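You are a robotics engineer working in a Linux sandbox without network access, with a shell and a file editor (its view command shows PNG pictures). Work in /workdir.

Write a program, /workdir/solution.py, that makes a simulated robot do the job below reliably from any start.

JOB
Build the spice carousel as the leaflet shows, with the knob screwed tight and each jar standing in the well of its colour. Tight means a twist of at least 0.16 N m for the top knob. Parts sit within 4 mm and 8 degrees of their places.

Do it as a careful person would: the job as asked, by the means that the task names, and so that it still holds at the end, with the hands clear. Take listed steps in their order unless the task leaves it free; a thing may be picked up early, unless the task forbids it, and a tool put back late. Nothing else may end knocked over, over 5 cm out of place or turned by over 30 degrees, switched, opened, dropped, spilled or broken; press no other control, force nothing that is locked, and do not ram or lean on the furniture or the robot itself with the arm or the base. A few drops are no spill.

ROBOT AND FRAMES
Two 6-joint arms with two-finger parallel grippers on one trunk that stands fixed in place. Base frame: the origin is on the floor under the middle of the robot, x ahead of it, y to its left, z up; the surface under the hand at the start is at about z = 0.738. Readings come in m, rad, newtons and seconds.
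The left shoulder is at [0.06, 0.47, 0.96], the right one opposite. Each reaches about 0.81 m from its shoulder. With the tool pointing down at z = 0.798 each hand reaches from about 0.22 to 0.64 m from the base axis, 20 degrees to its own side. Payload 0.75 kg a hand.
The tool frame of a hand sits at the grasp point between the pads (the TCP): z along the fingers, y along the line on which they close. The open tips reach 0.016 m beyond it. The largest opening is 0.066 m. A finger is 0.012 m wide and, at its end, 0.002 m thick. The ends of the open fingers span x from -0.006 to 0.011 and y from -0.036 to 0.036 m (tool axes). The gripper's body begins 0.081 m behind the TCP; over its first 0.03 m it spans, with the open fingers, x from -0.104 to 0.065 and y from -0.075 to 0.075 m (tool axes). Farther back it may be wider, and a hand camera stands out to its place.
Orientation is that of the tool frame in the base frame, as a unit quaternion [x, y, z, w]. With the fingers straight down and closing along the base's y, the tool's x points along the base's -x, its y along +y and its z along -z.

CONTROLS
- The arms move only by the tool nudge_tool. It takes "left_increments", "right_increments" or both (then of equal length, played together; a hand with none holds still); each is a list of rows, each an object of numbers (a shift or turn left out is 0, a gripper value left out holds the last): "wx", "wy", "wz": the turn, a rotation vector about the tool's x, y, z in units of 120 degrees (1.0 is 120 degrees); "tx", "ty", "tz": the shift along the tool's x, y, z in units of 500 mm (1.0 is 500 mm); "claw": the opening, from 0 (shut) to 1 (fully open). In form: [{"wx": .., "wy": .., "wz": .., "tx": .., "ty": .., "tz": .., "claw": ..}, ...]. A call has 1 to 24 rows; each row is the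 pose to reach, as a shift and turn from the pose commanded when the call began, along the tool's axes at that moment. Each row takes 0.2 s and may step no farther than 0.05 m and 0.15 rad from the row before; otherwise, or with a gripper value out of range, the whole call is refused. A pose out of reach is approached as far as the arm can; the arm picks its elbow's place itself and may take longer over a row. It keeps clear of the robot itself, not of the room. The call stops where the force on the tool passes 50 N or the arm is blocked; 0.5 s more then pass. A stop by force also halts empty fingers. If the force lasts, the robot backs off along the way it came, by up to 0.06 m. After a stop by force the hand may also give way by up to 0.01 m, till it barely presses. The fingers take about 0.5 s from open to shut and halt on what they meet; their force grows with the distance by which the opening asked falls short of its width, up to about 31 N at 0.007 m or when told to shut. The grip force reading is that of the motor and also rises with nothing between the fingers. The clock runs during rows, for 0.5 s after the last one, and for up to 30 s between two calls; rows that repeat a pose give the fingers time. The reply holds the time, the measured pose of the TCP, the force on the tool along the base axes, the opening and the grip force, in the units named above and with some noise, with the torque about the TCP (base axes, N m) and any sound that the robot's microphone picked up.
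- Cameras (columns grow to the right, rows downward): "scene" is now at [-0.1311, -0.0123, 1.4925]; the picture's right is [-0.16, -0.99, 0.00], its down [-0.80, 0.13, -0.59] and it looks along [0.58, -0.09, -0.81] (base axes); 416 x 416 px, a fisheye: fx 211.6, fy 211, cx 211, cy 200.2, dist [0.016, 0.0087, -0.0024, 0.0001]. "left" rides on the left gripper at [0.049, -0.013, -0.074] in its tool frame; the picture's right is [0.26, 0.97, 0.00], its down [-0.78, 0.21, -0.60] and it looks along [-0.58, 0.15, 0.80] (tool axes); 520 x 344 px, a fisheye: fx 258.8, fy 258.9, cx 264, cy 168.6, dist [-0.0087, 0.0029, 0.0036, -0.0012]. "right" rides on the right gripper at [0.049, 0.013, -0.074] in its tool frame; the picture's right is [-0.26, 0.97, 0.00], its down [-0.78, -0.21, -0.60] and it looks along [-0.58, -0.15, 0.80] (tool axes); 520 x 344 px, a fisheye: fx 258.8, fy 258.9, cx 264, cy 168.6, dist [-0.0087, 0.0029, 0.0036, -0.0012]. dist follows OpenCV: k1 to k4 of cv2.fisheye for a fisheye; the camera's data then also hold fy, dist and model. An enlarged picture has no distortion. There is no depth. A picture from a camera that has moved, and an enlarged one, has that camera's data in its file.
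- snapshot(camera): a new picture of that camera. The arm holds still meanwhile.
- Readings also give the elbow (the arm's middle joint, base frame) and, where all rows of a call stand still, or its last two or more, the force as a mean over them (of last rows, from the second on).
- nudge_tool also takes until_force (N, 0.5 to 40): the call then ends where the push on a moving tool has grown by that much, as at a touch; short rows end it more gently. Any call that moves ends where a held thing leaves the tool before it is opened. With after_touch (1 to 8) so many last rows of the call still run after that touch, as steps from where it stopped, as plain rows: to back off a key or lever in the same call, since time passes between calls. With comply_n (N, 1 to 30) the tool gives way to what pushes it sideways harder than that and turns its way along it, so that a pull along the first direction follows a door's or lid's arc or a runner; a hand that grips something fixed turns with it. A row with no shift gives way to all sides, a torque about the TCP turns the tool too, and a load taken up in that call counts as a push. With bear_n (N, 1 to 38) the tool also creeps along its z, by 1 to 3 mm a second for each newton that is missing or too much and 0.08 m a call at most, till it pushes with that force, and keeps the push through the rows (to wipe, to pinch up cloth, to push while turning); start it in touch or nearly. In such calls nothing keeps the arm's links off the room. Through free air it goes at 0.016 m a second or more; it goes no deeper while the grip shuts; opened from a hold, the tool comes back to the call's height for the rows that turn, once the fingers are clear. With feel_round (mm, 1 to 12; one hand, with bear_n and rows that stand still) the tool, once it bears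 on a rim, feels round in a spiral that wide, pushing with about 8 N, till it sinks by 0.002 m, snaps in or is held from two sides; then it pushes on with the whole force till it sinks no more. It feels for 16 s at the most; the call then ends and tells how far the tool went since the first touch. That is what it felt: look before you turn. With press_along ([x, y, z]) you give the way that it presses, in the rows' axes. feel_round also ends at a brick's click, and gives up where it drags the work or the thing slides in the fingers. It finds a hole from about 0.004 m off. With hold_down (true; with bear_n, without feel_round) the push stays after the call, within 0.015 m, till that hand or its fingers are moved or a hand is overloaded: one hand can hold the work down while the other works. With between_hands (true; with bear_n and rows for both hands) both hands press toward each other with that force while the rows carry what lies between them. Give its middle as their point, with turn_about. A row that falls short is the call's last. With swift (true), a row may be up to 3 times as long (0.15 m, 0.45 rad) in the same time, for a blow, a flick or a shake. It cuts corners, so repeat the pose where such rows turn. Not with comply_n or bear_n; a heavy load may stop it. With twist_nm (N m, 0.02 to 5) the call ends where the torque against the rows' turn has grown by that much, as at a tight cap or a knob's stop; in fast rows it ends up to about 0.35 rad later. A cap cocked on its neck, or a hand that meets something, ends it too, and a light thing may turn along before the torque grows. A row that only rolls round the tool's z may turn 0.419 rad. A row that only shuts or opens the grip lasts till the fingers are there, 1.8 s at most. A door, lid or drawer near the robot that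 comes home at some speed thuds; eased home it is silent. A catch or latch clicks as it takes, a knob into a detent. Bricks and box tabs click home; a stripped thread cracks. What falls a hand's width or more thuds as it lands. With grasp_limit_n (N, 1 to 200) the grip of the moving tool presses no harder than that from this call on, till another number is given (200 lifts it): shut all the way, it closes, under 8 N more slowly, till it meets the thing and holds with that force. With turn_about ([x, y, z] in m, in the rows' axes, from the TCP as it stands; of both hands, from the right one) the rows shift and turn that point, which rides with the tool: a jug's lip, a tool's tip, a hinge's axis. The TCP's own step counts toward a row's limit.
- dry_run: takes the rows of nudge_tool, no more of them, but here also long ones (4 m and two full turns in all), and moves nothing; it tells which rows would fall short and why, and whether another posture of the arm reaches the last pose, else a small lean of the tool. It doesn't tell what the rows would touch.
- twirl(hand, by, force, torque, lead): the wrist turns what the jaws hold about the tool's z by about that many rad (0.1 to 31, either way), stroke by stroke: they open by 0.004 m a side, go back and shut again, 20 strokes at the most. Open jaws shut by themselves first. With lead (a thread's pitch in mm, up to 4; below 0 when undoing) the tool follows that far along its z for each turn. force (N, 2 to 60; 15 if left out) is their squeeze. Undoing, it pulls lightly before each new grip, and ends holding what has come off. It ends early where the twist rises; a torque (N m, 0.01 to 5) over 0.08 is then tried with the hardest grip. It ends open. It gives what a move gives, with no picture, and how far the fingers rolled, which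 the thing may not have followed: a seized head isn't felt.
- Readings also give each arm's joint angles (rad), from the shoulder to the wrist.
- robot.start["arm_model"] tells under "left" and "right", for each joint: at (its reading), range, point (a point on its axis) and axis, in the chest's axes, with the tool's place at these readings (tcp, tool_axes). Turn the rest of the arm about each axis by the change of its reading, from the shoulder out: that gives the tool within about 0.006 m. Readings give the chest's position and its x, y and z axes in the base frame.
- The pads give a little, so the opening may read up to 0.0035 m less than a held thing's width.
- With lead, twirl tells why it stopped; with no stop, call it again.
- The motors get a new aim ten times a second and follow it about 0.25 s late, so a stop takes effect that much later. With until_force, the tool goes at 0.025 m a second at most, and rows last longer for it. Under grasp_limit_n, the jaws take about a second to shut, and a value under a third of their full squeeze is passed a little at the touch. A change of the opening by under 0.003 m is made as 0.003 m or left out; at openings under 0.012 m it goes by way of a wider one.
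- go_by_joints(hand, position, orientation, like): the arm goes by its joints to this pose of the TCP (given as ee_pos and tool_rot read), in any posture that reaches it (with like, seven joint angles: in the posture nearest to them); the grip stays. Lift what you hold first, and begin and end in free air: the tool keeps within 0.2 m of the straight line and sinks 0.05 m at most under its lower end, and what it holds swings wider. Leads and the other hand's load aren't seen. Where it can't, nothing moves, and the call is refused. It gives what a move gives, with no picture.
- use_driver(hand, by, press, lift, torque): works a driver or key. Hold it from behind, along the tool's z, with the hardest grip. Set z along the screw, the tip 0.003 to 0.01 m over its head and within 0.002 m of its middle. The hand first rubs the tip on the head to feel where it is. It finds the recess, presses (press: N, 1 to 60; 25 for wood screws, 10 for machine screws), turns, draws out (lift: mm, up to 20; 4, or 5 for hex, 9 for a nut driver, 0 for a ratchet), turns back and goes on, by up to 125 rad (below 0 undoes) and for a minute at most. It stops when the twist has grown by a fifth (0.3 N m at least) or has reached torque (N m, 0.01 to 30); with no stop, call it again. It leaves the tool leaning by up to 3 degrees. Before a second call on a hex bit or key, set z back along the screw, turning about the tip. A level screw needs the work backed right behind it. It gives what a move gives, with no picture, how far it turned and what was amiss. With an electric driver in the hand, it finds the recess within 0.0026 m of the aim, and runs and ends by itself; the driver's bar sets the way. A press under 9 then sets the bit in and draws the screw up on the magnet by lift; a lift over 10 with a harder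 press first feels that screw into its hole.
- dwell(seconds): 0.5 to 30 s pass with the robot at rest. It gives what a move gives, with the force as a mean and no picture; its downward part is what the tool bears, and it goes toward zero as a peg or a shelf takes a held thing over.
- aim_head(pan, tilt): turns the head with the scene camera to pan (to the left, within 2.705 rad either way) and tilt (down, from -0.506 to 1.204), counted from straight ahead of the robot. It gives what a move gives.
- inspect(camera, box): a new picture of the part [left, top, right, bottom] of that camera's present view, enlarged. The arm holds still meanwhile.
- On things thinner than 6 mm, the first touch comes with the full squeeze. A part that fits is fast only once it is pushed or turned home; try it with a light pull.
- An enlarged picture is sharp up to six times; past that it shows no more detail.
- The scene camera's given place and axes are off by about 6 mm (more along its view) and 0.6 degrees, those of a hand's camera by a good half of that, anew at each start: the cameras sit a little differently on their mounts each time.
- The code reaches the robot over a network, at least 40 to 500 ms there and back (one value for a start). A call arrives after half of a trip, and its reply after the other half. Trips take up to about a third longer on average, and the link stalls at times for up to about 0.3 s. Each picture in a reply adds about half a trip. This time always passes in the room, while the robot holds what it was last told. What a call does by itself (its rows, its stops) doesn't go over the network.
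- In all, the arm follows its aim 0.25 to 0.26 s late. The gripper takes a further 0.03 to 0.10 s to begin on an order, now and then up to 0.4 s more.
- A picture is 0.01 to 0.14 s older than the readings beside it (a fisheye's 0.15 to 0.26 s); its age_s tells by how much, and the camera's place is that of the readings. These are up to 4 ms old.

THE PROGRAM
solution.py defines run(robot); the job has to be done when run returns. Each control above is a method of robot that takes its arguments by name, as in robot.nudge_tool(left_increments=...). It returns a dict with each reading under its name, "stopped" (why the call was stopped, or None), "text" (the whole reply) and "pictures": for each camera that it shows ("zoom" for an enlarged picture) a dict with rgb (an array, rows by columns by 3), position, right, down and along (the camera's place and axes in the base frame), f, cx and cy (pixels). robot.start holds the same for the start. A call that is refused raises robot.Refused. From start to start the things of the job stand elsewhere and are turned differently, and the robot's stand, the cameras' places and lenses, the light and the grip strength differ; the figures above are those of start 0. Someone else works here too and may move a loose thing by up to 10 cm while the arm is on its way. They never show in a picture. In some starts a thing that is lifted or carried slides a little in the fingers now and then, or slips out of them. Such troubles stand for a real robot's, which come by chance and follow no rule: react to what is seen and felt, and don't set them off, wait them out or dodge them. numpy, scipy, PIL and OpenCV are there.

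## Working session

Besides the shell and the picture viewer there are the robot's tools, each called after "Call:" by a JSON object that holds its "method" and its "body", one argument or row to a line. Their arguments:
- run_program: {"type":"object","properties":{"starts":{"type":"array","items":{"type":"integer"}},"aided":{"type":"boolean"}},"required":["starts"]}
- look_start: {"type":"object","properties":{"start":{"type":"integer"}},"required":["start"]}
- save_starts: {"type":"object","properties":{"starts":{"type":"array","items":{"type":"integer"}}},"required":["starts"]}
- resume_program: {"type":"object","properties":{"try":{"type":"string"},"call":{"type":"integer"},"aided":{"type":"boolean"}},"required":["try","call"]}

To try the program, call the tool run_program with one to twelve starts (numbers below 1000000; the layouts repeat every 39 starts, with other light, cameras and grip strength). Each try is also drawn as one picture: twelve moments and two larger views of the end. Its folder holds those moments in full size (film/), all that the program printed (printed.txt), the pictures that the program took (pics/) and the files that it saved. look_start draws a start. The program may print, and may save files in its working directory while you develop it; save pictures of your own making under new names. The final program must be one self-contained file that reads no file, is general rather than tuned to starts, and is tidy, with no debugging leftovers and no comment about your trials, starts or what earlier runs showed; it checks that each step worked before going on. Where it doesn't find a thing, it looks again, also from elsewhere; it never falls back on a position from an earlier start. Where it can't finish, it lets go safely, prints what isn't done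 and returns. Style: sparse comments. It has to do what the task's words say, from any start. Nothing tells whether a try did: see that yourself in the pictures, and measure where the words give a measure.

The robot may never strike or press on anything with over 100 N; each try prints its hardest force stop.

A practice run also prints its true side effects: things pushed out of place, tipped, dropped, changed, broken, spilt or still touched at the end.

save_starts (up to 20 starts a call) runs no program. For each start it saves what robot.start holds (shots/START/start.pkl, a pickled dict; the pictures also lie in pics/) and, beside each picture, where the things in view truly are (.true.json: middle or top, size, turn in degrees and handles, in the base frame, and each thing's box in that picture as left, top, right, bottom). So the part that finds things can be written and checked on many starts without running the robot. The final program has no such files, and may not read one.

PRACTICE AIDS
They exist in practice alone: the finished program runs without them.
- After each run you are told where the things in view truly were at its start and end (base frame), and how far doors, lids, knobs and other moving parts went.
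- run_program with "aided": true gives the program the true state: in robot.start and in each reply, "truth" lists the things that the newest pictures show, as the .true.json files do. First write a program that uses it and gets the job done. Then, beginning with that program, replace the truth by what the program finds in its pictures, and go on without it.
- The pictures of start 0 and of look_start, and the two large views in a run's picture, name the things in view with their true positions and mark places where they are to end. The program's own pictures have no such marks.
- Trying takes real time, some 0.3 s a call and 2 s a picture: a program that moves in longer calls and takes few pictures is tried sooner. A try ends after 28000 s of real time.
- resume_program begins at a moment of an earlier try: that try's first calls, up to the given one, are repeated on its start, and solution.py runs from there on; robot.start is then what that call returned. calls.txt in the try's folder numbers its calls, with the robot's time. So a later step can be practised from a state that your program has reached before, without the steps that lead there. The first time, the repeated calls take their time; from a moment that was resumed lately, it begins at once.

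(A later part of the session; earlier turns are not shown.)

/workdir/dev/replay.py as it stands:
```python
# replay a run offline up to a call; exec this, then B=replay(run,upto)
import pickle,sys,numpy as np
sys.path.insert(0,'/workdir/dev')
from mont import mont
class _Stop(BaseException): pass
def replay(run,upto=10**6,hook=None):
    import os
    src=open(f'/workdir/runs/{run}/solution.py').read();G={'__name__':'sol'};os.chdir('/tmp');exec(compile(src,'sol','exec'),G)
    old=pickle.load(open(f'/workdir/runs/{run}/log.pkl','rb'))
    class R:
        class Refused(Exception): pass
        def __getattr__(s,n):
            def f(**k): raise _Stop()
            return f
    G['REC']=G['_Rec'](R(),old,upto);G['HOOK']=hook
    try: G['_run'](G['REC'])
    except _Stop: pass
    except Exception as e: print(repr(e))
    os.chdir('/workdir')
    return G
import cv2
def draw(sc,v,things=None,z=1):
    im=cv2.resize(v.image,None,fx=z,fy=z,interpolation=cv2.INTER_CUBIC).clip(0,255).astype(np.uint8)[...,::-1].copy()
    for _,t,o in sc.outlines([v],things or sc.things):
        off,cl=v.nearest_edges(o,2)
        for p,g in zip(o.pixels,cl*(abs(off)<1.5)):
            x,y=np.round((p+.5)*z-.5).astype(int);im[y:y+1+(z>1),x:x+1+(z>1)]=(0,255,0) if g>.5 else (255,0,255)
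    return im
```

```bash
cd /workdir && cat src/p6* src/p3*
```

```text
# ---------------------------------------------------------------- looking

# Where each hand looks from to calibrate itself: x, y to its own side, height over the table (m),
# then its heading from the line to the shoulder, its lean and its spin (degrees).
LOOKOUTS = [(0.42, 0.40, 0.22, 0, 0, 0), (0.36, 0.20, 0.31, 0, 0, 90), (0.36, 0.08, 0.31, 0, 0, -110),
            (0.48, 0.30, 0.16, 0, 0, -60), (0.42, 0.25, 0.22, 45, 35, -150), (0.46, 0.30, 0.22, -40, 35, 150),
            (0.42, 0.00, 0.28, 0, 20, 0), (0.45, 0.32, 0.13, 50, 30, 0), (0.40, 0.28, 0.12, 0, 0, 130)]
VIEW_SLACK = spread(0.5, 0.5, 0.12, 0.12)


class Looker:
    """Moves the arms through free air and keeps the scene up to date."""

    def __init__(self, robot):
        self.link, self.scene = Link(robot), Scene()
        self.arms = [Arm(self.link, name) for name in ('left', 'right')]
        self.head = Head(self.link, self.arms)
        self.finder, self.planner = Finder(self.scene), Planner(self.scene, self.arms)
        self.pans, self.hold = itertools.cycle((0.0, 0.1, -0.1, 0.25, -0.25)), None

    def move(self, arm, joints):
        if not arm.aim_known:
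            arm.find_aim()
        arm.follow(self.planner.route(arm, joints))

    def rest(self, arm):
        if abs(arm.joints - arm.rest).max() > 0.1:
            self.move(arm, arm.rest)

    def withdraw(self, arm):
        """Takes the arm to its rest over the top of anything, wherever that may stand."""
        if abs(arm.joints - arm.rest).max() > 0.1:
            arm.follow([arm.line(raised(arm.pose, max(self.scene.table.at[2] + 0.33 - arm.at[2], 0))), arm.rest])

    def travel(self, arm, tool):
        for other in self.arms:
            if other is not arm:
                self.rest(other)
        self.move(arm, within_stops(arm.joints_for(tool)))
        self.watch()

    def close_up(self, thing):
        return self.head.enlarge(thing.middle, thing.bulk + 0.02)

    def watch(self):
        """Checks that all things on the table are still where they were."""
        scene, wide = self.scene, self.head.look()
        for thing in scene.kit:
            if thing.parent is scene.table:
                match, share = scene.match([wide], scene.riding(thing))
                if share > 0.5 and match < FAINT_MATCH:
                    self.locate([self.close_up(thing)], thing)

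    def table_views(self):
        for arm in self.arms:
            self.withdraw(arm)
        self.head.look()
        spots = itertools.product((0.33, 0.62), (0.42, 0.14, -0.14, -0.42), self.scene.table.at[2:] + 0.03)
        return [self.head.enlarge(np.array(spot), 0.21) for spot in spots]

    def hand_views(self, arm):
        """Pictures from those lookouts that are clear of everything."""
        for x, y, height, *angles in LOOKOUTS:
            spot = np.array([x, -arm.side * y, self.scene.table.at[2] + height])
            heading, lean, spin = np.array(angles) * DEG * [arm.side, 1, arm.side]
            tool = pose(spot, (bearing_of(spot - arm.shoulder) + heading) * Z) @ about(Y, np.pi - lean) @ about(Z, spin)
            joints = arm.joints_for(tool).clip(JOINT_LOW, JOINT_HIGH)
            if self.planner.gaps(self.planner.sweep(arm, joints[None], arm.opening), self.scene.things).min() > 0.02:
                self.travel(arm, arm.tool_at(joints))
                yield arm.look()

    def calibrate(self, views):
        scene = self.scene
        doubts = {thing: spread(20, yaw=3) for thing in scene.things}
        doubts.update({view: VIEW_SLACK for view in views if view.rig is not self.head})
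        doubts[scene.table] = spread(z=10)
        scene.fit(views, scene.things, doubts, rigs=self.arms + [self.head], scale_doubt=0.05)

    def first_survey(self):
        scene, finder = self.scene, self.finder
        for thing in scene.things:
            thing.parent = None
        self.link.call('aim_head', pan=next(self.pans), tilt=0.9)
        views = self.table_views()
        if not finder.find_foot(views):
            raise Trouble('the foot cannot be seen')
        finder.find_leaflet([self.head.wide] + views)
        finder.find(views)
        for arm in self.arms:
            for count, view in enumerate(self.hand_views(arm), 1):
                scene.search([view], view, spread(12, 12, 4, 4), scene.things)
                scene.fit([view], scene.things, {view: spread(20, 20, 5, 5)}, (6, 4, 3, 2))
                if scene.match([view], scene.things)[0] > 0.6:
                    views.append(view)
                if count in (1, 3):
                    self.calibrate(views)
            if sum(view.rig is arm for view in views) < 4:
                raise Trouble(f'the {arm.name} hand cannot find its bearings')
            self.calibrate(views)
        self.review(views)
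        self.calibrate(views)
        if not all(thing.known for thing in scene.kit):
            self.survey()
        self.planner.mark_table()

    def survey(self):
        """Finds all things anew, from the head and, if that is not enough, from the hands."""
        views = self.table_views()
        for thing in self.scene.kit:
            if thing.parent is self.scene.table:
                self.finder.try_place(views, thing, thing.pose)
                self.track(views, self.scene.freedom(thing, 3))
        self.review(views)
        lookouts = (view for arm in self.arms if not self.scene.riding(arm) for view in self.hand_views(arm))
        while not all(thing.known for thing in self.scene.kit):
            more = list(itertools.islice(lookouts, 3))
            if not more:
                self.finder.ghosts.clear()
                return
            self.finder.find(more)

    def review(self, views):
        """Forgets the places of things that are not seen there, and looks for all that are missing."""
        scene, finder = self.scene, self.finder
        for thing in scene.kit:
            if thing.parent is scene.table or thing.parent in scene.trays_on(scene.table):
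                match, share = scene.match(views, scene.riding(thing))
                if share > 0.4 and match < FAIR_MATCH and (thing.parent is scene.table or finder.stain(views, thing, [thing])):
                    thing.parent = None
        if self.hold:
            finder.find_at_place(views, self.hold.thing, CLEAR_MATCH)
        finder.find(views)
        if self.hold:
            finder.find_at_place(views, self.hold.thing, SURE_MATCH - 0.1)

    def track(self, views, doubts):
        """Fits things that should be about where they are thought to be; returns their match, or 0 if lost."""
        scene, tried = self.scene, []
        things, start = scene.riding(next(iter(doubts))), {thing: thing.local for thing in doubts}
        for reach in (0, 1, 3):
            for thing, doubt in doubts.items():
                thing.local = start[thing]
            for thing, doubt in doubts.items() if reach else ():
                scene.search(views, thing, reach * doubt)
            scene.fit(views, things, doubts, (6, 4, 2))
            scene.fit(views, things, doubts, (3, 2, 1.5))
            tried.append((scene.match(views, things)[0], -reach, {thing: thing.local for thing in doubts}))
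            if tried[-1][0] > CLEAR_MATCH:
                break
        match, _, best = max(tried)
        for thing in doubts:
            thing.local = (best if match > FAIR_MATCH else start)[thing]
        return match * (match > FAIR_MATCH)

    def locate(self, views, thing, slip=3):
        if not self.track(views, self.scene.freedom(thing, slip)):
            if thing.radius < 0.03:
                self.finder.ghosts.append(thing.middle)
                thing.parent = None
            raise Trouble(f'the {thing.name} is not where it was thought to be')


# ---------------------------------------------------------------- finding things

WORK_AREA = np.array([[0.17, -0.68], [0.84, 0.68]])
PAINT = {'red': (155, 54, 53), 'yellow': (182, 147, 58), 'green': (57, 105, 66), 'blue': (60, 92, 144),
         'white': (190, 183, 178), 'orange': (185, 104, 55), 'purple': (100, 67, 120), 'black': (60, 57, 56),
         'pink': (177, 118, 137), 'wood': (160, 118, 72)}
CIRCLE = level(np.arange(24) * 15 * DEG)
CLEAR_MATCH, SURE_MATCH, FAIR_MATCH, FAINT_MATCH = 0.75, 0.66, 0.5, 0.35


def tint(rgb):
    rgb = np.asarray(rgb) + 8.0
    grey = rgb.mean(-1, keepdims=True)
    return np.concatenate([(rgb - grey) / rgb.max(-1, keepdims=True), 0.25 * np.log(grey)], -1)


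class Finder:
    """Finds things without knowing where they were. Ghosts are finds that a closer look did not bear out."""

    def __init__(self, scene):
        self.scene, self.ghosts = scene, []

    def free_field(self, view):
        """The picture's edges without those of the things already known."""
        taken = np.zeros(view.size[::-1], np.uint8)
        for thing in self.scene.things:
            for piece in thing.pieces():
                pixels = view.project(apply(thing.pose, piece))
                if view.inside(pixels).any():
                    cv2.fillConvexPoly(taken, cv2.convexHull(np.clip(pixels, -2e3, 2e3).astype(np.int32)), 1)
        free = 1 - cv2.dilate(taken, np.ones((3, 3)))
        return np.dstack([view.edge_field(1.0) * free[..., None], free])

    def sightings(self, view, thing, stance, count):
        """The best places in one picture for the thing in this stance, as (score, pose)."""
        table = self.scene.table
        middle = apply(stance, thing.height / 2 * Z[None])[0]
        z, block, pad = table.at[2] + middle[2], int(max(view.focal[0] / 16, 24)), 260
        field = np.pad(self.free_field(view), ((pad, pad), (pad, pad), (0, 0)))
        patches = np.lib.stride_tricks.sliding_window_view(field, (block, block), (0, 1))
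        scores = np.zeros(view.size[::-1] + block, np.float32)
        for left, top in itertools.product(*(range(0, size, block) for size in view.size)):
            centre = np.array([left, top]) + block / 2
            spot = view.on_plane(centre, z)
            if (spot[:2] < WORK_AREA[0] - 0.04).any() or (spot[:2] > WORK_AREA[1] + 0.04).any():
                continue
            thing.attach(table, shifted(stance, spot - middle))
            outline = self.scene.outline(view, thing, alone=True)
            every = 1 + len(outline.points) // 150
            corners = np.round(outline.pixels[::every] - block / 2).astype(int) + pad
            corners = np.clip(corners, 0, np.array(patches.shape[1::-1]) - 1)
            hit = patches[corners[:, 1], corners[:, 0]]
            total = np.einsum('nkab,nk->ab', hit[:, :2], doubled(outline.normals[::every]).astype(np.float32))
            scores[top:top + block, left:left + block] = total / (0.65 * hit[:, 2].sum(0) + 0.35 * len(hit) + 1e-6)
        thing.parent = None
        peaks = np.argwhere((scores == cv2.dilate(scores, np.ones((13, 13)))) & (scores > 0.1))
        found = []
        for row, column in sorted(peaks, key=lambda peak: -scores[tuple(peak)]):
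            spot = view.on_plane(np.array([column, row]), z)
            if len(found) < count and (spot[:2] > WORK_AREA[0]).all() and (spot[:2] < WORK_AREA[1]).all():
                found.append((scores[row, column], shifted(stance, spot - middle)))
        return found

    def off_colour(self, views, thing, colour):
        """How far from this colour the visible points of a tray's well, or round another thing's grip, are."""
        if thing.kind in WELLS:
            marks = (WELLS[thing.kind][colour] + 23.5 * CIRCLE + WELL_RIM * Z) * self.scene.mm
        else:
            marks = thing.grip_width / 2 * CIRCLE + thing.tubes[0, 4:].mean() * Z
        marks = apply(thing.pose, marks)
        seen = [sample(view.image, view.project(marks))[self.scene.visible(view, marks, thing)] for view in views]
        return norm(tint(np.vstack(seen)) - tint(PAINT[colour]), axis=1)

    def stain(self, views, thing, models):
        """By how much a jar or the column fails to show the colour of any of these things, as a shadow would."""
        if thing.kind not in ('jar', 'column'):
            return 0.0
        return max(min(np.median(np.r_[self.off_colour(views, thing, one.colour or 'wood'), 0]) for one in models) - 0.22, 0)

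    def turn_tray(self, views, tray):
        """Finds a tray's turn by the colours of its wells and of the jars in them."""
        views = sorted(views, key=lambda view: -self.scene.outline(view, tray).share)[:1]
        marks = [(tray, colour) for colour in WELLS[tray.kind]]
        marks += [(jar, jar.colour) for jar in self.scene.riding(tray) if jar.colour]

        def misfit(local):
            tray.local = local
            return np.concatenate([[0.5]] + [self.off_colour(views, *mark) for mark in marks]).clip(0, 0.5).mean()

        tray.local = min(tray.local @ about(Z, np.arange(0, 360, 6) * DEG), key=misfit)
        self.scene.search(views, tray, spread(yaw=9))

    def probe_for(self, thing):
        """A stand-in for a thing and all it bears, with only those edges that no turn changes."""
        probe, shapes = Thing(thing.kind), []
        probe.scale, probe.edges = thing.scale, []
        for part in self.scene.kit:
            if thing in part.lineage():
                x, y, z = origin(inv(thing.pose) @ part.pose) / thing.scale
                shapes.append(part.shape + [x, y, 0, 0, z, z])
                probe.edges += [edges if norm(tube[:2]) < 0.01 else '' for tube, edges in zip(shapes[-1], part.edges)]
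        probe.shape = np.vstack(shapes)
        return probe

    def try_place(self, views, thing, place):
        """Fits the thing near this place and tells how well it matches there."""
        scene, probe = self.scene, self.probe_for(thing)
        thing.parent = None
        probe.attach(scene.table, place)
        scene.fit(views, [probe], scene.freedom(probe, 4), (4, 3, 2))
        thing.attach(scene.table, probe.pose)
        group = scene.riding(thing)
        for tray in scene.trays_on(thing)[::-1]:
            self.turn_tray(views, tray)
            scene.fit(views, group, scene.freedom(thing, 4))
        match, share = scene.match(views, group)
        if any(other.radius > thing.radius / 2 for other in self.clashes(thing)):
            return 0.0
        return match * min(1, 0.5 + 1.25 * share) - 0.08 * sum(norm(thing.middle - ghost) < 0.02 for ghost in self.ghosts)

    def clashes(self, thing):
        def pierces(one, other):
            return other.distance(np.vstack([apply(one.pose, one.skin()), one.middle])).min() < -3 * MM

        return [other for other in self.scene.others(thing) if pierces(thing, other) or pierces(other, thing)]

    def find_like(self, views, things, stances):
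        """Places as many of these like things as show clearly, and returns them."""
        probe = self.probe_for(things[0])
        seen = [found for view in views for stance in stances for found in self.sightings(view, probe, stance, 9)]

        def stain_at(place):
            probe.attach(self.scene.table, place)
            return self.stain(views, probe, things) if probe.lying else 0.0

        seen = sorted(seen, key=lambda found: -found[0])[:200]
        places, spare = [], 3 + len(stances) // 3 + len(self.ghosts)
        for _, place in sorted(seen, key=lambda found: stain_at(found[1]) - found[0]):
            if len(places) < len(things) + spare and all(norm(origin(place - other)) > 0.012 for other in places):
                places.append(place)
        found = []
        for thing in things:
            tried = [(self.try_place(views, thing, place) - stain_at(thing.pose), k, thing.pose)
                     for k, place in enumerate(places[:1 + spare])]
            match, best, place = max(tried, default=(0, 0, None))
            if match < SURE_MATCH - 0.1 * bool(self.scene.trays_on(thing)):
                thing.parent = None
                break
            thing.attach(self.scene.table, place)
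            for other in self.clashes(thing):
                other.parent = None
            found.append(thing)
            del places[best]
        return found

    def find_foot(self, views):
        """Finds the foot and sizes the kit by it."""
        scene, foot, seen = self.scene, self.scene.foot, []
        for scale, view in itertools.product((0.93, 0.975, 1.02, 1.07), views):
            scene.set_scale(scale)
            seen += [(score, scale, place) for score, place in self.sightings(view, foot, np.eye(4), 1)]
        for _, scale, place in sorted(seen, key=lambda found: -found[0])[:5]:
            scene.set_scale(scale)
            foot.attach(scene.table, place)
            scene.fit(views, [foot], {foot: spread(10)}, (6, 4, 3, 2), scale_doubt=0.05)
            if scene.match(views, [foot])[0] > SURE_MATCH:
                return True
        foot.parent = None
        return False

    def find_leaflet(self, views):
        scene, leaflet, tried = self.scene, self.scene.leaflet, []
        for _, place in self.sightings(views[0], leaflet, np.eye(4), 8):
            leaflet.attach(scene.table, place)
            scene.search(views[:1], leaflet, spread(15, yaw=5))
            scene.fit(views, [leaflet], {leaflet: spread(10, yaw=3)}, (8, 5, 3, 2))
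            tried.append((scene.match(views, [leaflet])[0], len(tried), leaflet.local))
        match, _, leaflet.local = max(tried, default=(0, 0, None))
        if match < 0.55:
            leaflet.parent = None

    def find(self, views):
        """Looks for all things whose places are not known: the large ones first, lastly any that fell over."""
        scene = self.scene
        searches = [(kind, [np.eye(4)]) for kind in ('foot', 'large tray', 'small tray', 'jar', 'column', 'knob', 'bearing')]
        for kind in ('jar', 'column'):
            searches.append((kind, about(Z, bearing_of(CIRCLE)) @ pose(TUBES[kind][0][2] * scene.mm * Z, np.pi / 2 * Y)))
        for kind, stances in searches:
            missing = [thing for thing in scene.kit if thing.kind == kind and not thing.parent]
            found = missing and self.find_like(views, missing, stances)
            if found and kind == 'jar':
                self.sort_jars(views, found, missing)

    def find_at_place(self, views, thing, least):
        """Looks for a missing thing on the rod, or in or on its well."""
        scene, support = self.scene, self.scene.support_of(thing)
        if thing.parent or support not in scene.riding(scene.foot):
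            return

        def match_at(place):
            thing.attach(support, place)
            match, share = scene.match(views, [thing])
            return match * (share > 0.3) - self.stain(views, thing, [thing])

        seat, mouth = scene.seat_of(thing), scene.mouth_of(thing)
        if match_at(max(pose(np.linspace(seat, mouth, 2 + int(norm(mouth - seat) / (2 * MM)))), key=match_at)) < least:
            doubt = spread(6, 5, 12) if thing.colour else spread(0.5, 2)
            scene.search(views, thing, doubt)
            scene.fit(views, [thing], {thing: doubt / 3})
        if match_at(thing.pose) < least:
            thing.parent = None

    def sort_jars(self, views, found, missing):
        costs = [[np.median(np.r_[self.off_colour(views, jar, other.colour), 0.5]) for other in missing] for jar in found]
        places = [jar.pose for jar in found]
        for jar in found:
            jar.parent = None
        for row, column in zip(*linear_sum_assignment(costs)):
            missing[column].attach(self.scene.table, places[row])
```

```bash
cd /workdir && cat src/p4*; cat dev/trace.py dev/stopn.py dev/wrap.py dev/ed.py dev/live.py
```

```text
# ---------------------------------------------------------------- driving the robot

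class Link:
    """The robot and its newest readings."""

    def __init__(self, robot):
        self.robot, self.readings = robot, dict(robot.start)

    def call(self, control, **arguments):
        try:
            reply = getattr(self.robot, control)(**arguments)
        except self.robot.Refused as refusal:
            raise Trouble(f'{control} was refused: {refusal}') from refusal
        self.readings.update(reply)
        return reply


class Camera:
    """A camera with the errors of whatever carries it."""

    def look(self):
        self.wide = self.view_of(self.link.call('snapshot', camera=self.name)['pictures'][self.name])
        return self.wide

    def enlarge(self, point, radius):
        """An enlarged picture of a ball in the last full one."""
        wide = self.wide
        half = int(np.clip(wide.focal[0] * np.arctan2(radius, norm(point - wide.at)), 22, 160))
        left, top = np.clip(wide.project(point) - half, 0, wide.size - 2 * half).astype(int).tolist()
        reply = self.link.call('inspect', camera=self.name, box=[left, top, left + 2 * half, top + 2 * half])
        return self.view_of(reply['pictures']['zoom'])


class Head(Camera):
    name = 'scene'
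    error_doubt = spread(6, 10, 0.6, 0.6)

    def __init__(self, link, arms):
        self.link, self.arms, self.error = link, arms, np.zeros(6)

    def camera_pose(self, view, error):
        return view.given @ pose(error[..., :3], error[..., 3:])

    def view_of(self, picture):
        return View(picture, self, blocks=[block for arm in self.arms for block in arm.hand() + arm.limbs()])


class Lag:
    """Learns how far each joint rests from its aim, by its load and the way it came."""
    noise = np.array([1, 1.2, 1.5, 3, 3, 3]) * 1e-3

    def __init__(self):
        self.weights = np.array([[0, -3, 0, 0], [8, -3, 1.7, -1.7], [8, -4, 0, 0],
                                 [0, -2, 0, 0], [2, -3, 0, 0], [0, -3, 0, 0]]) * 1e-3
        self.doubt = np.tile(np.diag([3e-3, 2e-3, 7e-4, 7e-4]) ** 2, (6, 1, 1))

    @staticmethod
    def features(joints, ways):
        loads = joint_loads(joints)
        return np.stack([np.ones_like(ways), ways, loads, ways * abs(loads)], -1)

    def __call__(self, joints, ways):
        return (self.features(joints, ways) * self.weights).sum(-1)

    def learn(self, joints, ways, lags, moved):
        features, surprise = self.features(joints, ways), lags - self(joints, ways)
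        self.doubt[:, 0, 0] += 5e-4 ** 2
        for k in np.flatnonzero(moved | (surprise * ways < 0)):
            reach = self.doubt[k] @ features[k]
            gain = reach / (features[k] @ reach + self.noise[k] ** 2)
            self.weights[k] += gain * surprise[k]
            self.doubt[k] -= np.outer(gain, reach)


class Arm(Frame, Camera):
    """As a frame, the true pose of the tool. The errors are those of the joints' zeros,
    their sag under load, the shoulder's place and the camera's seat."""
    error_doubt = np.r_[np.array([1.2, 1.2, 1.2, 3, 3, 3, 0, 0.05, 0.15, 0.3, 0.3, 0]) * DEG,
                        np.full(3, 6 * MM), spread(3, 4, 0.3, 0.3)]

    def __init__(self, link, name):
        super().__init__()
        self.link, self.name, self.side = link, name, 1 if name == 'right' else -1
        self.error, self.lag = np.zeros(len(self.error_doubt)), Lag()
        self.error[7:9] = 0.02 * DEG, 0.15 * DEG
        self.shoulder = shoulder_of(self.side)
        self.mount = inv(self.read_pose()) @ given_pose(link.readings['pictures'][name])
        self.rest = inverse(self.side, pose(self.shoulder + [0.25, 0, 0.15], np.pi * Y))
        self.lose_aim()

    def reading(self, what):
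        return np.array(self.link.readings[f'{self.name}_{what}'])

    def read_pose(self):
        return pose(self.reading('ee_pos'), Rotation.from_quat(self.reading('tool_rot')).as_rotvec())

    def read(self):
        self.joints = inverse(self.side, self.read_pose())
        self.opening = float(self.reading('width'))
        self.local = self.tool_at(self.joints)

    def lose_aim(self):
        self.read()
        self.ways, self.aim_known = np.zeros(6), False
        self.aim = self.joints - self.lag(self.joints, self.ways)

    def tool_at(self, joints, error=None):
        error = self.error if error is None else error
        true = joints + error[..., :6] + error[..., 6:12] * joint_loads(joints)
        return shifted(forward(self.side, true)[2], error[..., 12:15])

    def joints_for(self, tool):
        joints = inverse(self.side, shifted(tool, -self.error[12:15])) - self.error[:6]
        return joints - self.error[6:12] * joint_loads(joints - self.error[6:12] * joint_loads(joints))

    def reach(self, points):
        return norm((points - self.shoulder - self.error[12:15])[..., :2], axis=-1)

    def camera_pose(self, view, error):
        seat = inv(forward(self.side, view.joints)[2]) @ view.given
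        return self.tool_at(view.joints, error) @ seat @ pose(error[..., 15:18], error[..., 18:])

    def hand(self):
        return [apply(self.pose, block) for block in hand_blocks(self.side, round(self.opening / MM))]

    def limbs(self):
        elbow, wrist, _ = forward(self.side, self.joints + self.error[:6])
        cube = box(*[(-40, 40)] * 3)
        return [np.vstack([elbow + cube, end + cube]) for end in (self.shoulder, wrist)]

    def view_of(self, picture):
        return View(picture, self, self.joints, self.hand()[:-1])

    def act(self, control, **arguments):
        reply = self.link.call(control, **arguments)
        self.read()
        if reply['stopped']:
            self.lose_aim()
            raise Trouble(f'the {self.name} arm stopped: {reply["stopped"]}')
        self.aim_known &= 'out of reach' not in reply['text']
        return reply

    def look(self):
        self.act('dwell', seconds=0.8)
        return super().look()

    def send(self, aims, claw=None, **options):
        for first in range(0, len(aims), 24):
            part = aims[first:first + 24]
            moves = inv(forward(self.side, self.aim)[2]) @ forward(self.side, part)[2]
            values = np.hstack([origin(moves) / 0.5, turn_of(moves) / (120 * DEG)])
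            rows = [dict(zip(('tx', 'ty', 'tz', 'wx', 'wy', 'wz'), row)) for row in values.tolist()]
            if claw is not None:
                rows[0]['claw'] = claw
            self.act('nudge_tool', **{f'{self.name}_increments': rows}, **options)
            self.aim = part[-1]

    def follow(self, legs, pace=0.028, touching=False, press=0.0, **options):
        """Goes along legs of joint angles by `pace` metres a row, with the joints' lag made up for."""
        path = self.joints[None]
        for leg in legs:
            path = np.vstack([path, paced(self.side, np.vstack([path[-1], leg]), pace, 0.1)])
        path = path[1:]
        aims, ways, turned_at = [], self.ways, path[0]
        for here, there in zip(path, path[1:]):
            onward = np.where(abs(there - here) > 4e-4, np.sign(there - here), ways)
            if (onward != ways)[:3].any() and pace < 0.02:
                aims.append(here - self.lag(here, onward))
            ways, turned_at = onward, np.where(onward != ways, here, turned_at)
            aims.append(there - self.lag(there, ways))
        aims = np.vstack([self.aim, aims - press * yield_per_newton(self.side, np.array(aims))])
        aims = [paced(self.side, aims[k:k + 2], 0.045, 0.135)[1:] for k in range(len(aims) - 1)]
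        self.send(np.vstack(aims), **options)
        self.ways, moved = ways, (self.joints - turned_at) * ways > 2e-3
        if touching:
            return
        if self.aim_known:
            self.lag.learn(self.joints, ways, self.joints - self.aim, moved)
        else:
            self.aim = np.where(moved, self.joints - self.lag(self.joints, ways), self.aim)

    def line(self, goal):
        """Joint angles along the straight way to this pose of the tool, as near as the joints allow."""
        move = inv(self.pose) @ goal
        shares = np.linspace(0, 1, 2 + int(norm(origin(move)) / 0.01 + norm(turn_of(move)) / 0.05))[1:, None]
        return within_stops(self.joints_for(self.pose @ pose(shares * origin(move), shares * turn_of(move))))

    def slide(self, goal, pace=0.008, touching=False):
        self.follow([self.line(goal)], pace, touching)

    def haul(self, goal):
        """Goes to the goal against a steady drag, making up step by step for how far the joints give way."""
        for joints in self.line(goal):
            for _ in range(8):
                if norm(origin(self.tool_at(joints)) - self.at) > 6 * MM:
                    lead = np.clip(self.aim - self.joints + 0.9 * (joints - self.joints), -0.2, 0.2)
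                    self.send(paced(self.side, np.array([self.aim, self.joints + lead]), 0.008, 0.1)[1:])

    def miss(self, goal, point=PAD):
        return (apply(goal, point[None]) - apply(self.pose, point[None]))[0]

    def trim(self, point, shift):
        """Shifts a point of the tool a little sideways by the waist and the wrist, which stick least."""
        shares = np.array([0.4, 0, 0, 1, 1, 0])
        spots = apply(self.tool_at(self.joints + 1e-6 * np.eye(7, 6)), point[None])[:, 0, :2]
        slopes = (spots[:6] - spots[6]).T / 1e-6 * shares
        self.follow([self.joints + shares * np.linalg.solve(slopes.T @ slopes + 1e-3 * np.eye(6), shift[:2] @ slopes)])

    def settle(self, goal, across, along, point=PAD, tries=3):
        """Goes on till this point of the tool is so near its goal, across and along the vertical."""
        self.slide(goal)
        for _ in range(tries):
            miss = self.miss(goal, point)
            if abs(miss[2]) > along or norm(miss[:2]) > 4 * MM:
                self.slide(goal)
            elif norm(miss[:2]) > across:
                self.trim(point, miss)
        if norm(self.miss(goal, point) * [1, 1, 0.5]) > 5 * MM:
            raise Trouble(f'the {self.name} hand is held up')

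    def relax(self, press=0.0):
        """Stops pushing on whatever the hand touches, but for this force downward."""
        self.ways = np.zeros(6)
        self.follow([self.joints], touching=True, press=press)

    def spin(self, to, step, **options):
        """Turns the last joint alone, clockwise for a growing angle; tells whether a twist stopped it."""
        aims = np.tile(self.aim, (2 + int(abs(self.side * to - self.aim[5]) / step), 1))
        aims[:, 5] = np.linspace(self.aim[5], self.side * to, len(aims))
        try:
            self.send(aims[1:], **options)
        except Trouble as trouble:
            if 'torque grew' not in str(trouble):
                raise
            self.aim = self.joints
            return True
        return False

    def turn_on(self, by):
        """Turns clockwise a little, and returns the twist that the wrist then bears."""
        self.spin(self.side * self.aim[5] + by, 0.015)
        self.act('dwell', seconds=0.8)
        return self.reading('torque')[2]

    def set_opening(self, opening):
        self.send(np.tile(self.aim, (3, 1)), float(np.clip(opening / FULL_OPENING, 0, 1)))

    def find_aim(self):
        """Gives the motors a known aim again; the hand has to be in free air."""
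        tool = forward(self.side, self.aim)[2]
        self.act('go_by_joints', hand=self.name, position=origin(tool).tolist(),
                 orientation=Rotation.from_matrix(tool[:3, :3]).as_quat().tolist(),
                 like=np.insert(self.aim, 2, 0).tolist())
        self.aim_known = True


def within_stops(joints):
    return joints.clip(JOINT_LOW - 0.08, JOINT_HIGH + 0.015)


def paced(side, corners, shift, turn):
    """A path of joint angles cut into even steps of at most this shift and turn."""
    fine = np.vstack([np.linspace(here, there, 2 + int(abs(there - here).max() / 0.05))[:-1]
                      for here, there in zip(corners, corners[1:])] + [corners[-1]])
    tools = forward(side, fine)[2]
    moves = inv(tools[:-1]) @ tools[1:]
    costs = np.max([norm(origin(moves), axis=1) / shift, norm(turn_of(moves), axis=1) / turn,
                    abs(np.diff(fine, axis=0)).max(1) / turn], 0)
    spent = np.r_[0, np.cumsum(costs + 1e-9)]
    steps = np.linspace(0, spent[-1], 2 + int(spent[-1]))
    return np.column_stack([np.interp(steps, spent, joint) for joint in fine.T])



# ---- dev trace
_NAMES={'carousel foot':'foot','thrust bearing':'bearing','wooden column':'column','large carousel tray':'large tray','small carousel tray':'small tray','top knob':'knob'}
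_NAMES.update({s+' jar':c+' jar' for s,c in zip('paprika turmeric oregano cumin ginger cayenne sumac cloves nutmeg'.split(),LOWER+UPPER)})
_TF=None;_DEPTH=[0];HOOK=None
def _tr(*a):
    global _TF
    _TF=_TF or open('trace.txt','w')
    print(len(REC.log),' '*_DEPTH[0]+' '.join(' '.join(map(str,a)).split()).replace('[ ','[').replace(' ]',']'),file=_TF,flush=True)
def _truth(t):
    for k,v in REC.truth.items():
        if _NAMES.get(k)==getattr(t,'name','-'): return f"|T {((t.middle-v['centre'])*1e3).round(1)} {v['tilt']}"
    return ''
def _desc(x):
    if isinstance(x,(Thing,Arm)): return x.name
    if isinstance(x,Hold): return f'{x.thing.name} {x.arm.name} lean {x.lean/DEG:.0f} at {origin(x.place).round(3).tolist()} cost {x.cost:.1f}'
    return ''
def _wrap(cls,name):
    f=getattr(cls,name,None)
    if not f: return
    def g(s,*a,**k):
        _tr(name,*map(_desc,a));_DEPTH[0]+=1
        try: return f(s,*a,**k)
        except Trouble as e:
            if not getattr(e,'told',0): e.told=1;_tr('TROUBLE',e)
            raise
        finally: _DEPTH[0]-=1
    setattr(cls,name,g)
for _n in 'first_survey survey grip set_down clear_away place_foot insert work_down screw_down bring recover'.split(): _wrap(Builder,_n)
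_track=Looker.track
def _track2(s,views,doubts,*a,**k):
    b={f:f.pose for f in doubts};r=_track(s,views,doubts,*a,**k);m=s.scene.match(views,s.scene.riding(next(iter(doubts))))
    _tr('track','+'.join(sorted({v.rig.name[0] for v in views})),'ok' if r else 'LOST','m %.2f sh %.1f'%m,*[f"; {getattr(f,'name','-')} {((f.at-origin(b[f]))*1e3).round(1)} yaw {turn_of(f.pose@inv(b[f]))[2]/DEG:.1f} tilt {tilt_of(f.pose)/DEG:.1f} h {(f.at[2]-s.scene.table.at[2])*1e3:.1f} "+_truth(f) for f in doubts])
    if HOOK: HOOK(s,views,doubts)
    return r
Looker.track=_track2
_follow=Arm.follow
def _follow2(s,legs,pace=0.028,touching=False,press=0.0,**k):
    _follow(s,legs,pace,touching,press,**k)
    if touching and s.ways.any(): _tr('slide',(s.miss(s.tool_at(np.atleast_2d(legs[-1])[-1]),PAD)*1e3).round(1),'F',s.reading('wrist_force'),press or '',*[f'h {(t.at[2]-B.scene.table.at[2])*1e3:.1f} '+_truth(t) for t in B.scene.riding(s)[:1]])
Arm.follow=_follow2
_settle=Arm.settle
def _settle2(s,goal,across,along,point=PAD,*a,**k):
    n=len(REC.log);r=_settle(s,goal,across,along,point,*a,**k);_tr('settle',len(REC.log)-n,(s.miss(goal,point)*1e3).round(1));return r
Arm.settle=_settle2
_open=Arm.set_opening
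def _open2(s,o,**k):
    _open(s,o,**k)
    if o==0:_tr('shut',s.opening,s.reading('gripper_force'))
Arm.set_opening=_open2
_init=Builder.__init__
def _init2(s,r):
    global B
    B=s;_init(s,r)
Builder.__init__=_init2
_spin=Arm.spin
def _spin2(s,to,step,**k):
    r=_spin(s,to,step,**k);T=REC.truth
    if step>0.02 and step<0.3:_tr('spin',step,r,'%.2f'%(s.side*s.joints[5]),'F',s.reading('wrist_force')[2],'M',s.reading('torque')[2],*([(np.round(np.array(T[n]['centre'])*1e3).astype(int).tolist(),T[n]['yaw'],T[n]['tilt']) for n in('top knob','carousel foot')] if T else []))
    return r
Arm.spin=_spin2
_review=Looker.review
def _review2(s,views):
    _tr('review',*['%s %.2f/%.1f'%(t.name[:3],*s.scene.match(views,s.scene.riding(t))) for t in s.scene.kit if t.known]);b={t:t.local for t in s.scene.kit if t.known}
    _review(s,views)
    for t in s.scene.kit:
        if not t.known: _tr('MISSING',t.name)
        elif b.get(t) is not t.local: _tr('FOUND',t.name,t.at,'lying'*bool(t.lying),_truth(t))
Looker.review=_review2
_turn_on=Arm.turn_on
def _turn_on2(s,by):
    r=_turn_on(s,by);T=REC.truth
    _tr('turn_on',by,r,*([T[n]['yaw'] for n in('top knob','carousel foot')] if T else []));return r
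Arm.turn_on=_turn_on2
_call=Link.call
def _call2(s,c,**k):
    r=_call(s,c,**k)
    for l in r['text'].split('\n'):
        if 'sound' in l or 'heard' in l or 'crack' in l or 'thud' in l: _tr('SOUND',l)
    return r
Link.call=_call2
# stop after MAXT troubles or when the thing UNTIL is done
_rec=Builder.recover;_NT=[0]
def _rec2(s):
    _NT[0]+=1
    if _NT[0]>MAXT: raise RuntimeError('trouble')
    _rec(s)
Builder.recover=_rec2
_w=Builder.work
def _w2(s):
    if any(t.name==UNTIL and s.is_done(t) for t in s.steps): raise RuntimeError('until')
    return _w(s)
Builder.work=_w2


# ---- dev wrapper
import pickle as _pk, time as _time, traceback as _tb, os as _os
np.set_printoptions(precision=2,suppress=True,linewidth=200)
class _Rec:
    def __init__(s,robot,old=None,upto=0):
        s.r=robot;s.Refused=robot.Refused;s.old=old[1][:upto] if old else [];s.start=old[0] if old else robot.start;s.log=[];s.truth={}
    def __getattr__(s,n):
        def f(**k):
            if len(s.log)<len(s.old):
                e=s.old[len(s.log)];assert e[0]==n,(len(s.log),e[0],n);r=e[2]
            else:
                try: r=getattr(s.r,n)(**k)
                except s.Refused as x: r=str(x)
            s.log.append((n,k,r))
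            if isinstance(r,str): raise s.Refused(r)
            s.truth.update({t['name']:t for t in r.get('truth',[])})
            return r
        return f
_run=run
def run(robot):
    global REC
    REC=_Rec(robot,*( (_pk.load(open(RESUME[0],'rb')),RESUME[1]) if RESUME else ()))
    try: _run(REC)
    except Exception as x: print([(f.name,f.lineno) for f in _tb.extract_tb(x.__traceback__) if f.name!='g'][2:],repr(x)[:300])
    finally:
        _pk.dump((REC.start,REC.log),open('log.pkl','wb'));print('calls',len(REC.log),'cpu',round(_time.process_time()))
def sub(f,a,b,n=1):
    import glob
    f=glob.glob(f'/workdir/src/p{f}_*')[0] if isinstance(f,int) else f
    s=open(f).read();assert s.count(a)>=1,(f,a);open(f,'w').write(s.replace(a,b) if n==0 else s.replace(a,b,n))
def between(f,a,b,new):
    import glob
    f=glob.glob(f'/workdir/src/p{f}_*')[0] if isinstance(f,int) else f
    s=open(f).read();i=s.index(a);j=s.index(b,i+1) if b else len(s);open(f,'w').write(s[:i]+new+s[j:])
# replay a run, then swap in the present source: G=live(run,upto,hook)
exec(open('/workdir/dev/replay.py').read())
import glob
def live(run,upto,hook=None):
    G=replay(run,upto,hook);N={'__name__':'new'};exec(compile(''.join(open(f).read() for f in sorted(glob.glob('/workdir/src/p*.py'))),'new','exec'),N)
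    import gc
    for o in gc.get_objects():
        c=type(o)
        if c.__module__=='sol' and c.__name__ in N and not isinstance(o,(tuple,BaseException)): o.__class__=N[c.__name__]
    globals().update({k:v for k,v in N.items() if k!='__name__'});globals().update(B=G['B'],REC=G['REC']);return G
def head_views(G,a,b=None):
    """head zoom views in calls a..b, with the present calibration"""
    return [B.head.view_of(e[2]['pictures']['zoom']) for e in G['REC'].old[a:b or a+8] if e[0]=='inspect']
def crop(v,t,z=2,r=120,things=None):
    x,y=(v.project(t.middle)*z).astype(int);return np.pad(draw(B.scene,v,things or [t],z),((r*3,r*3),(r*3,r*3),(0,0)))[y+2*r:y+4*r,x+2*r:x+4*r]
def bestv(V,t): return min(V,key=lambda v:norm(v.project(t.middle)-v.size/2))
def show(ims,n=4):
    h=max(i.shape[0] for i in ims);w=max(i.shape[1] for i in ims);ims=[np.pad(i,((0,h-i.shape[0]),(0,w-i.shape[1]),(0,0))) for i in ims];n=min(n,len(ims));ims+=[ims[0]*0]*(-len(ims)%n)
    cv2.imwrite('/tmp/m.png',np.vstack([np.hstack(ims[k:k+n]) for k in range(0,len(ims),n)]))
```

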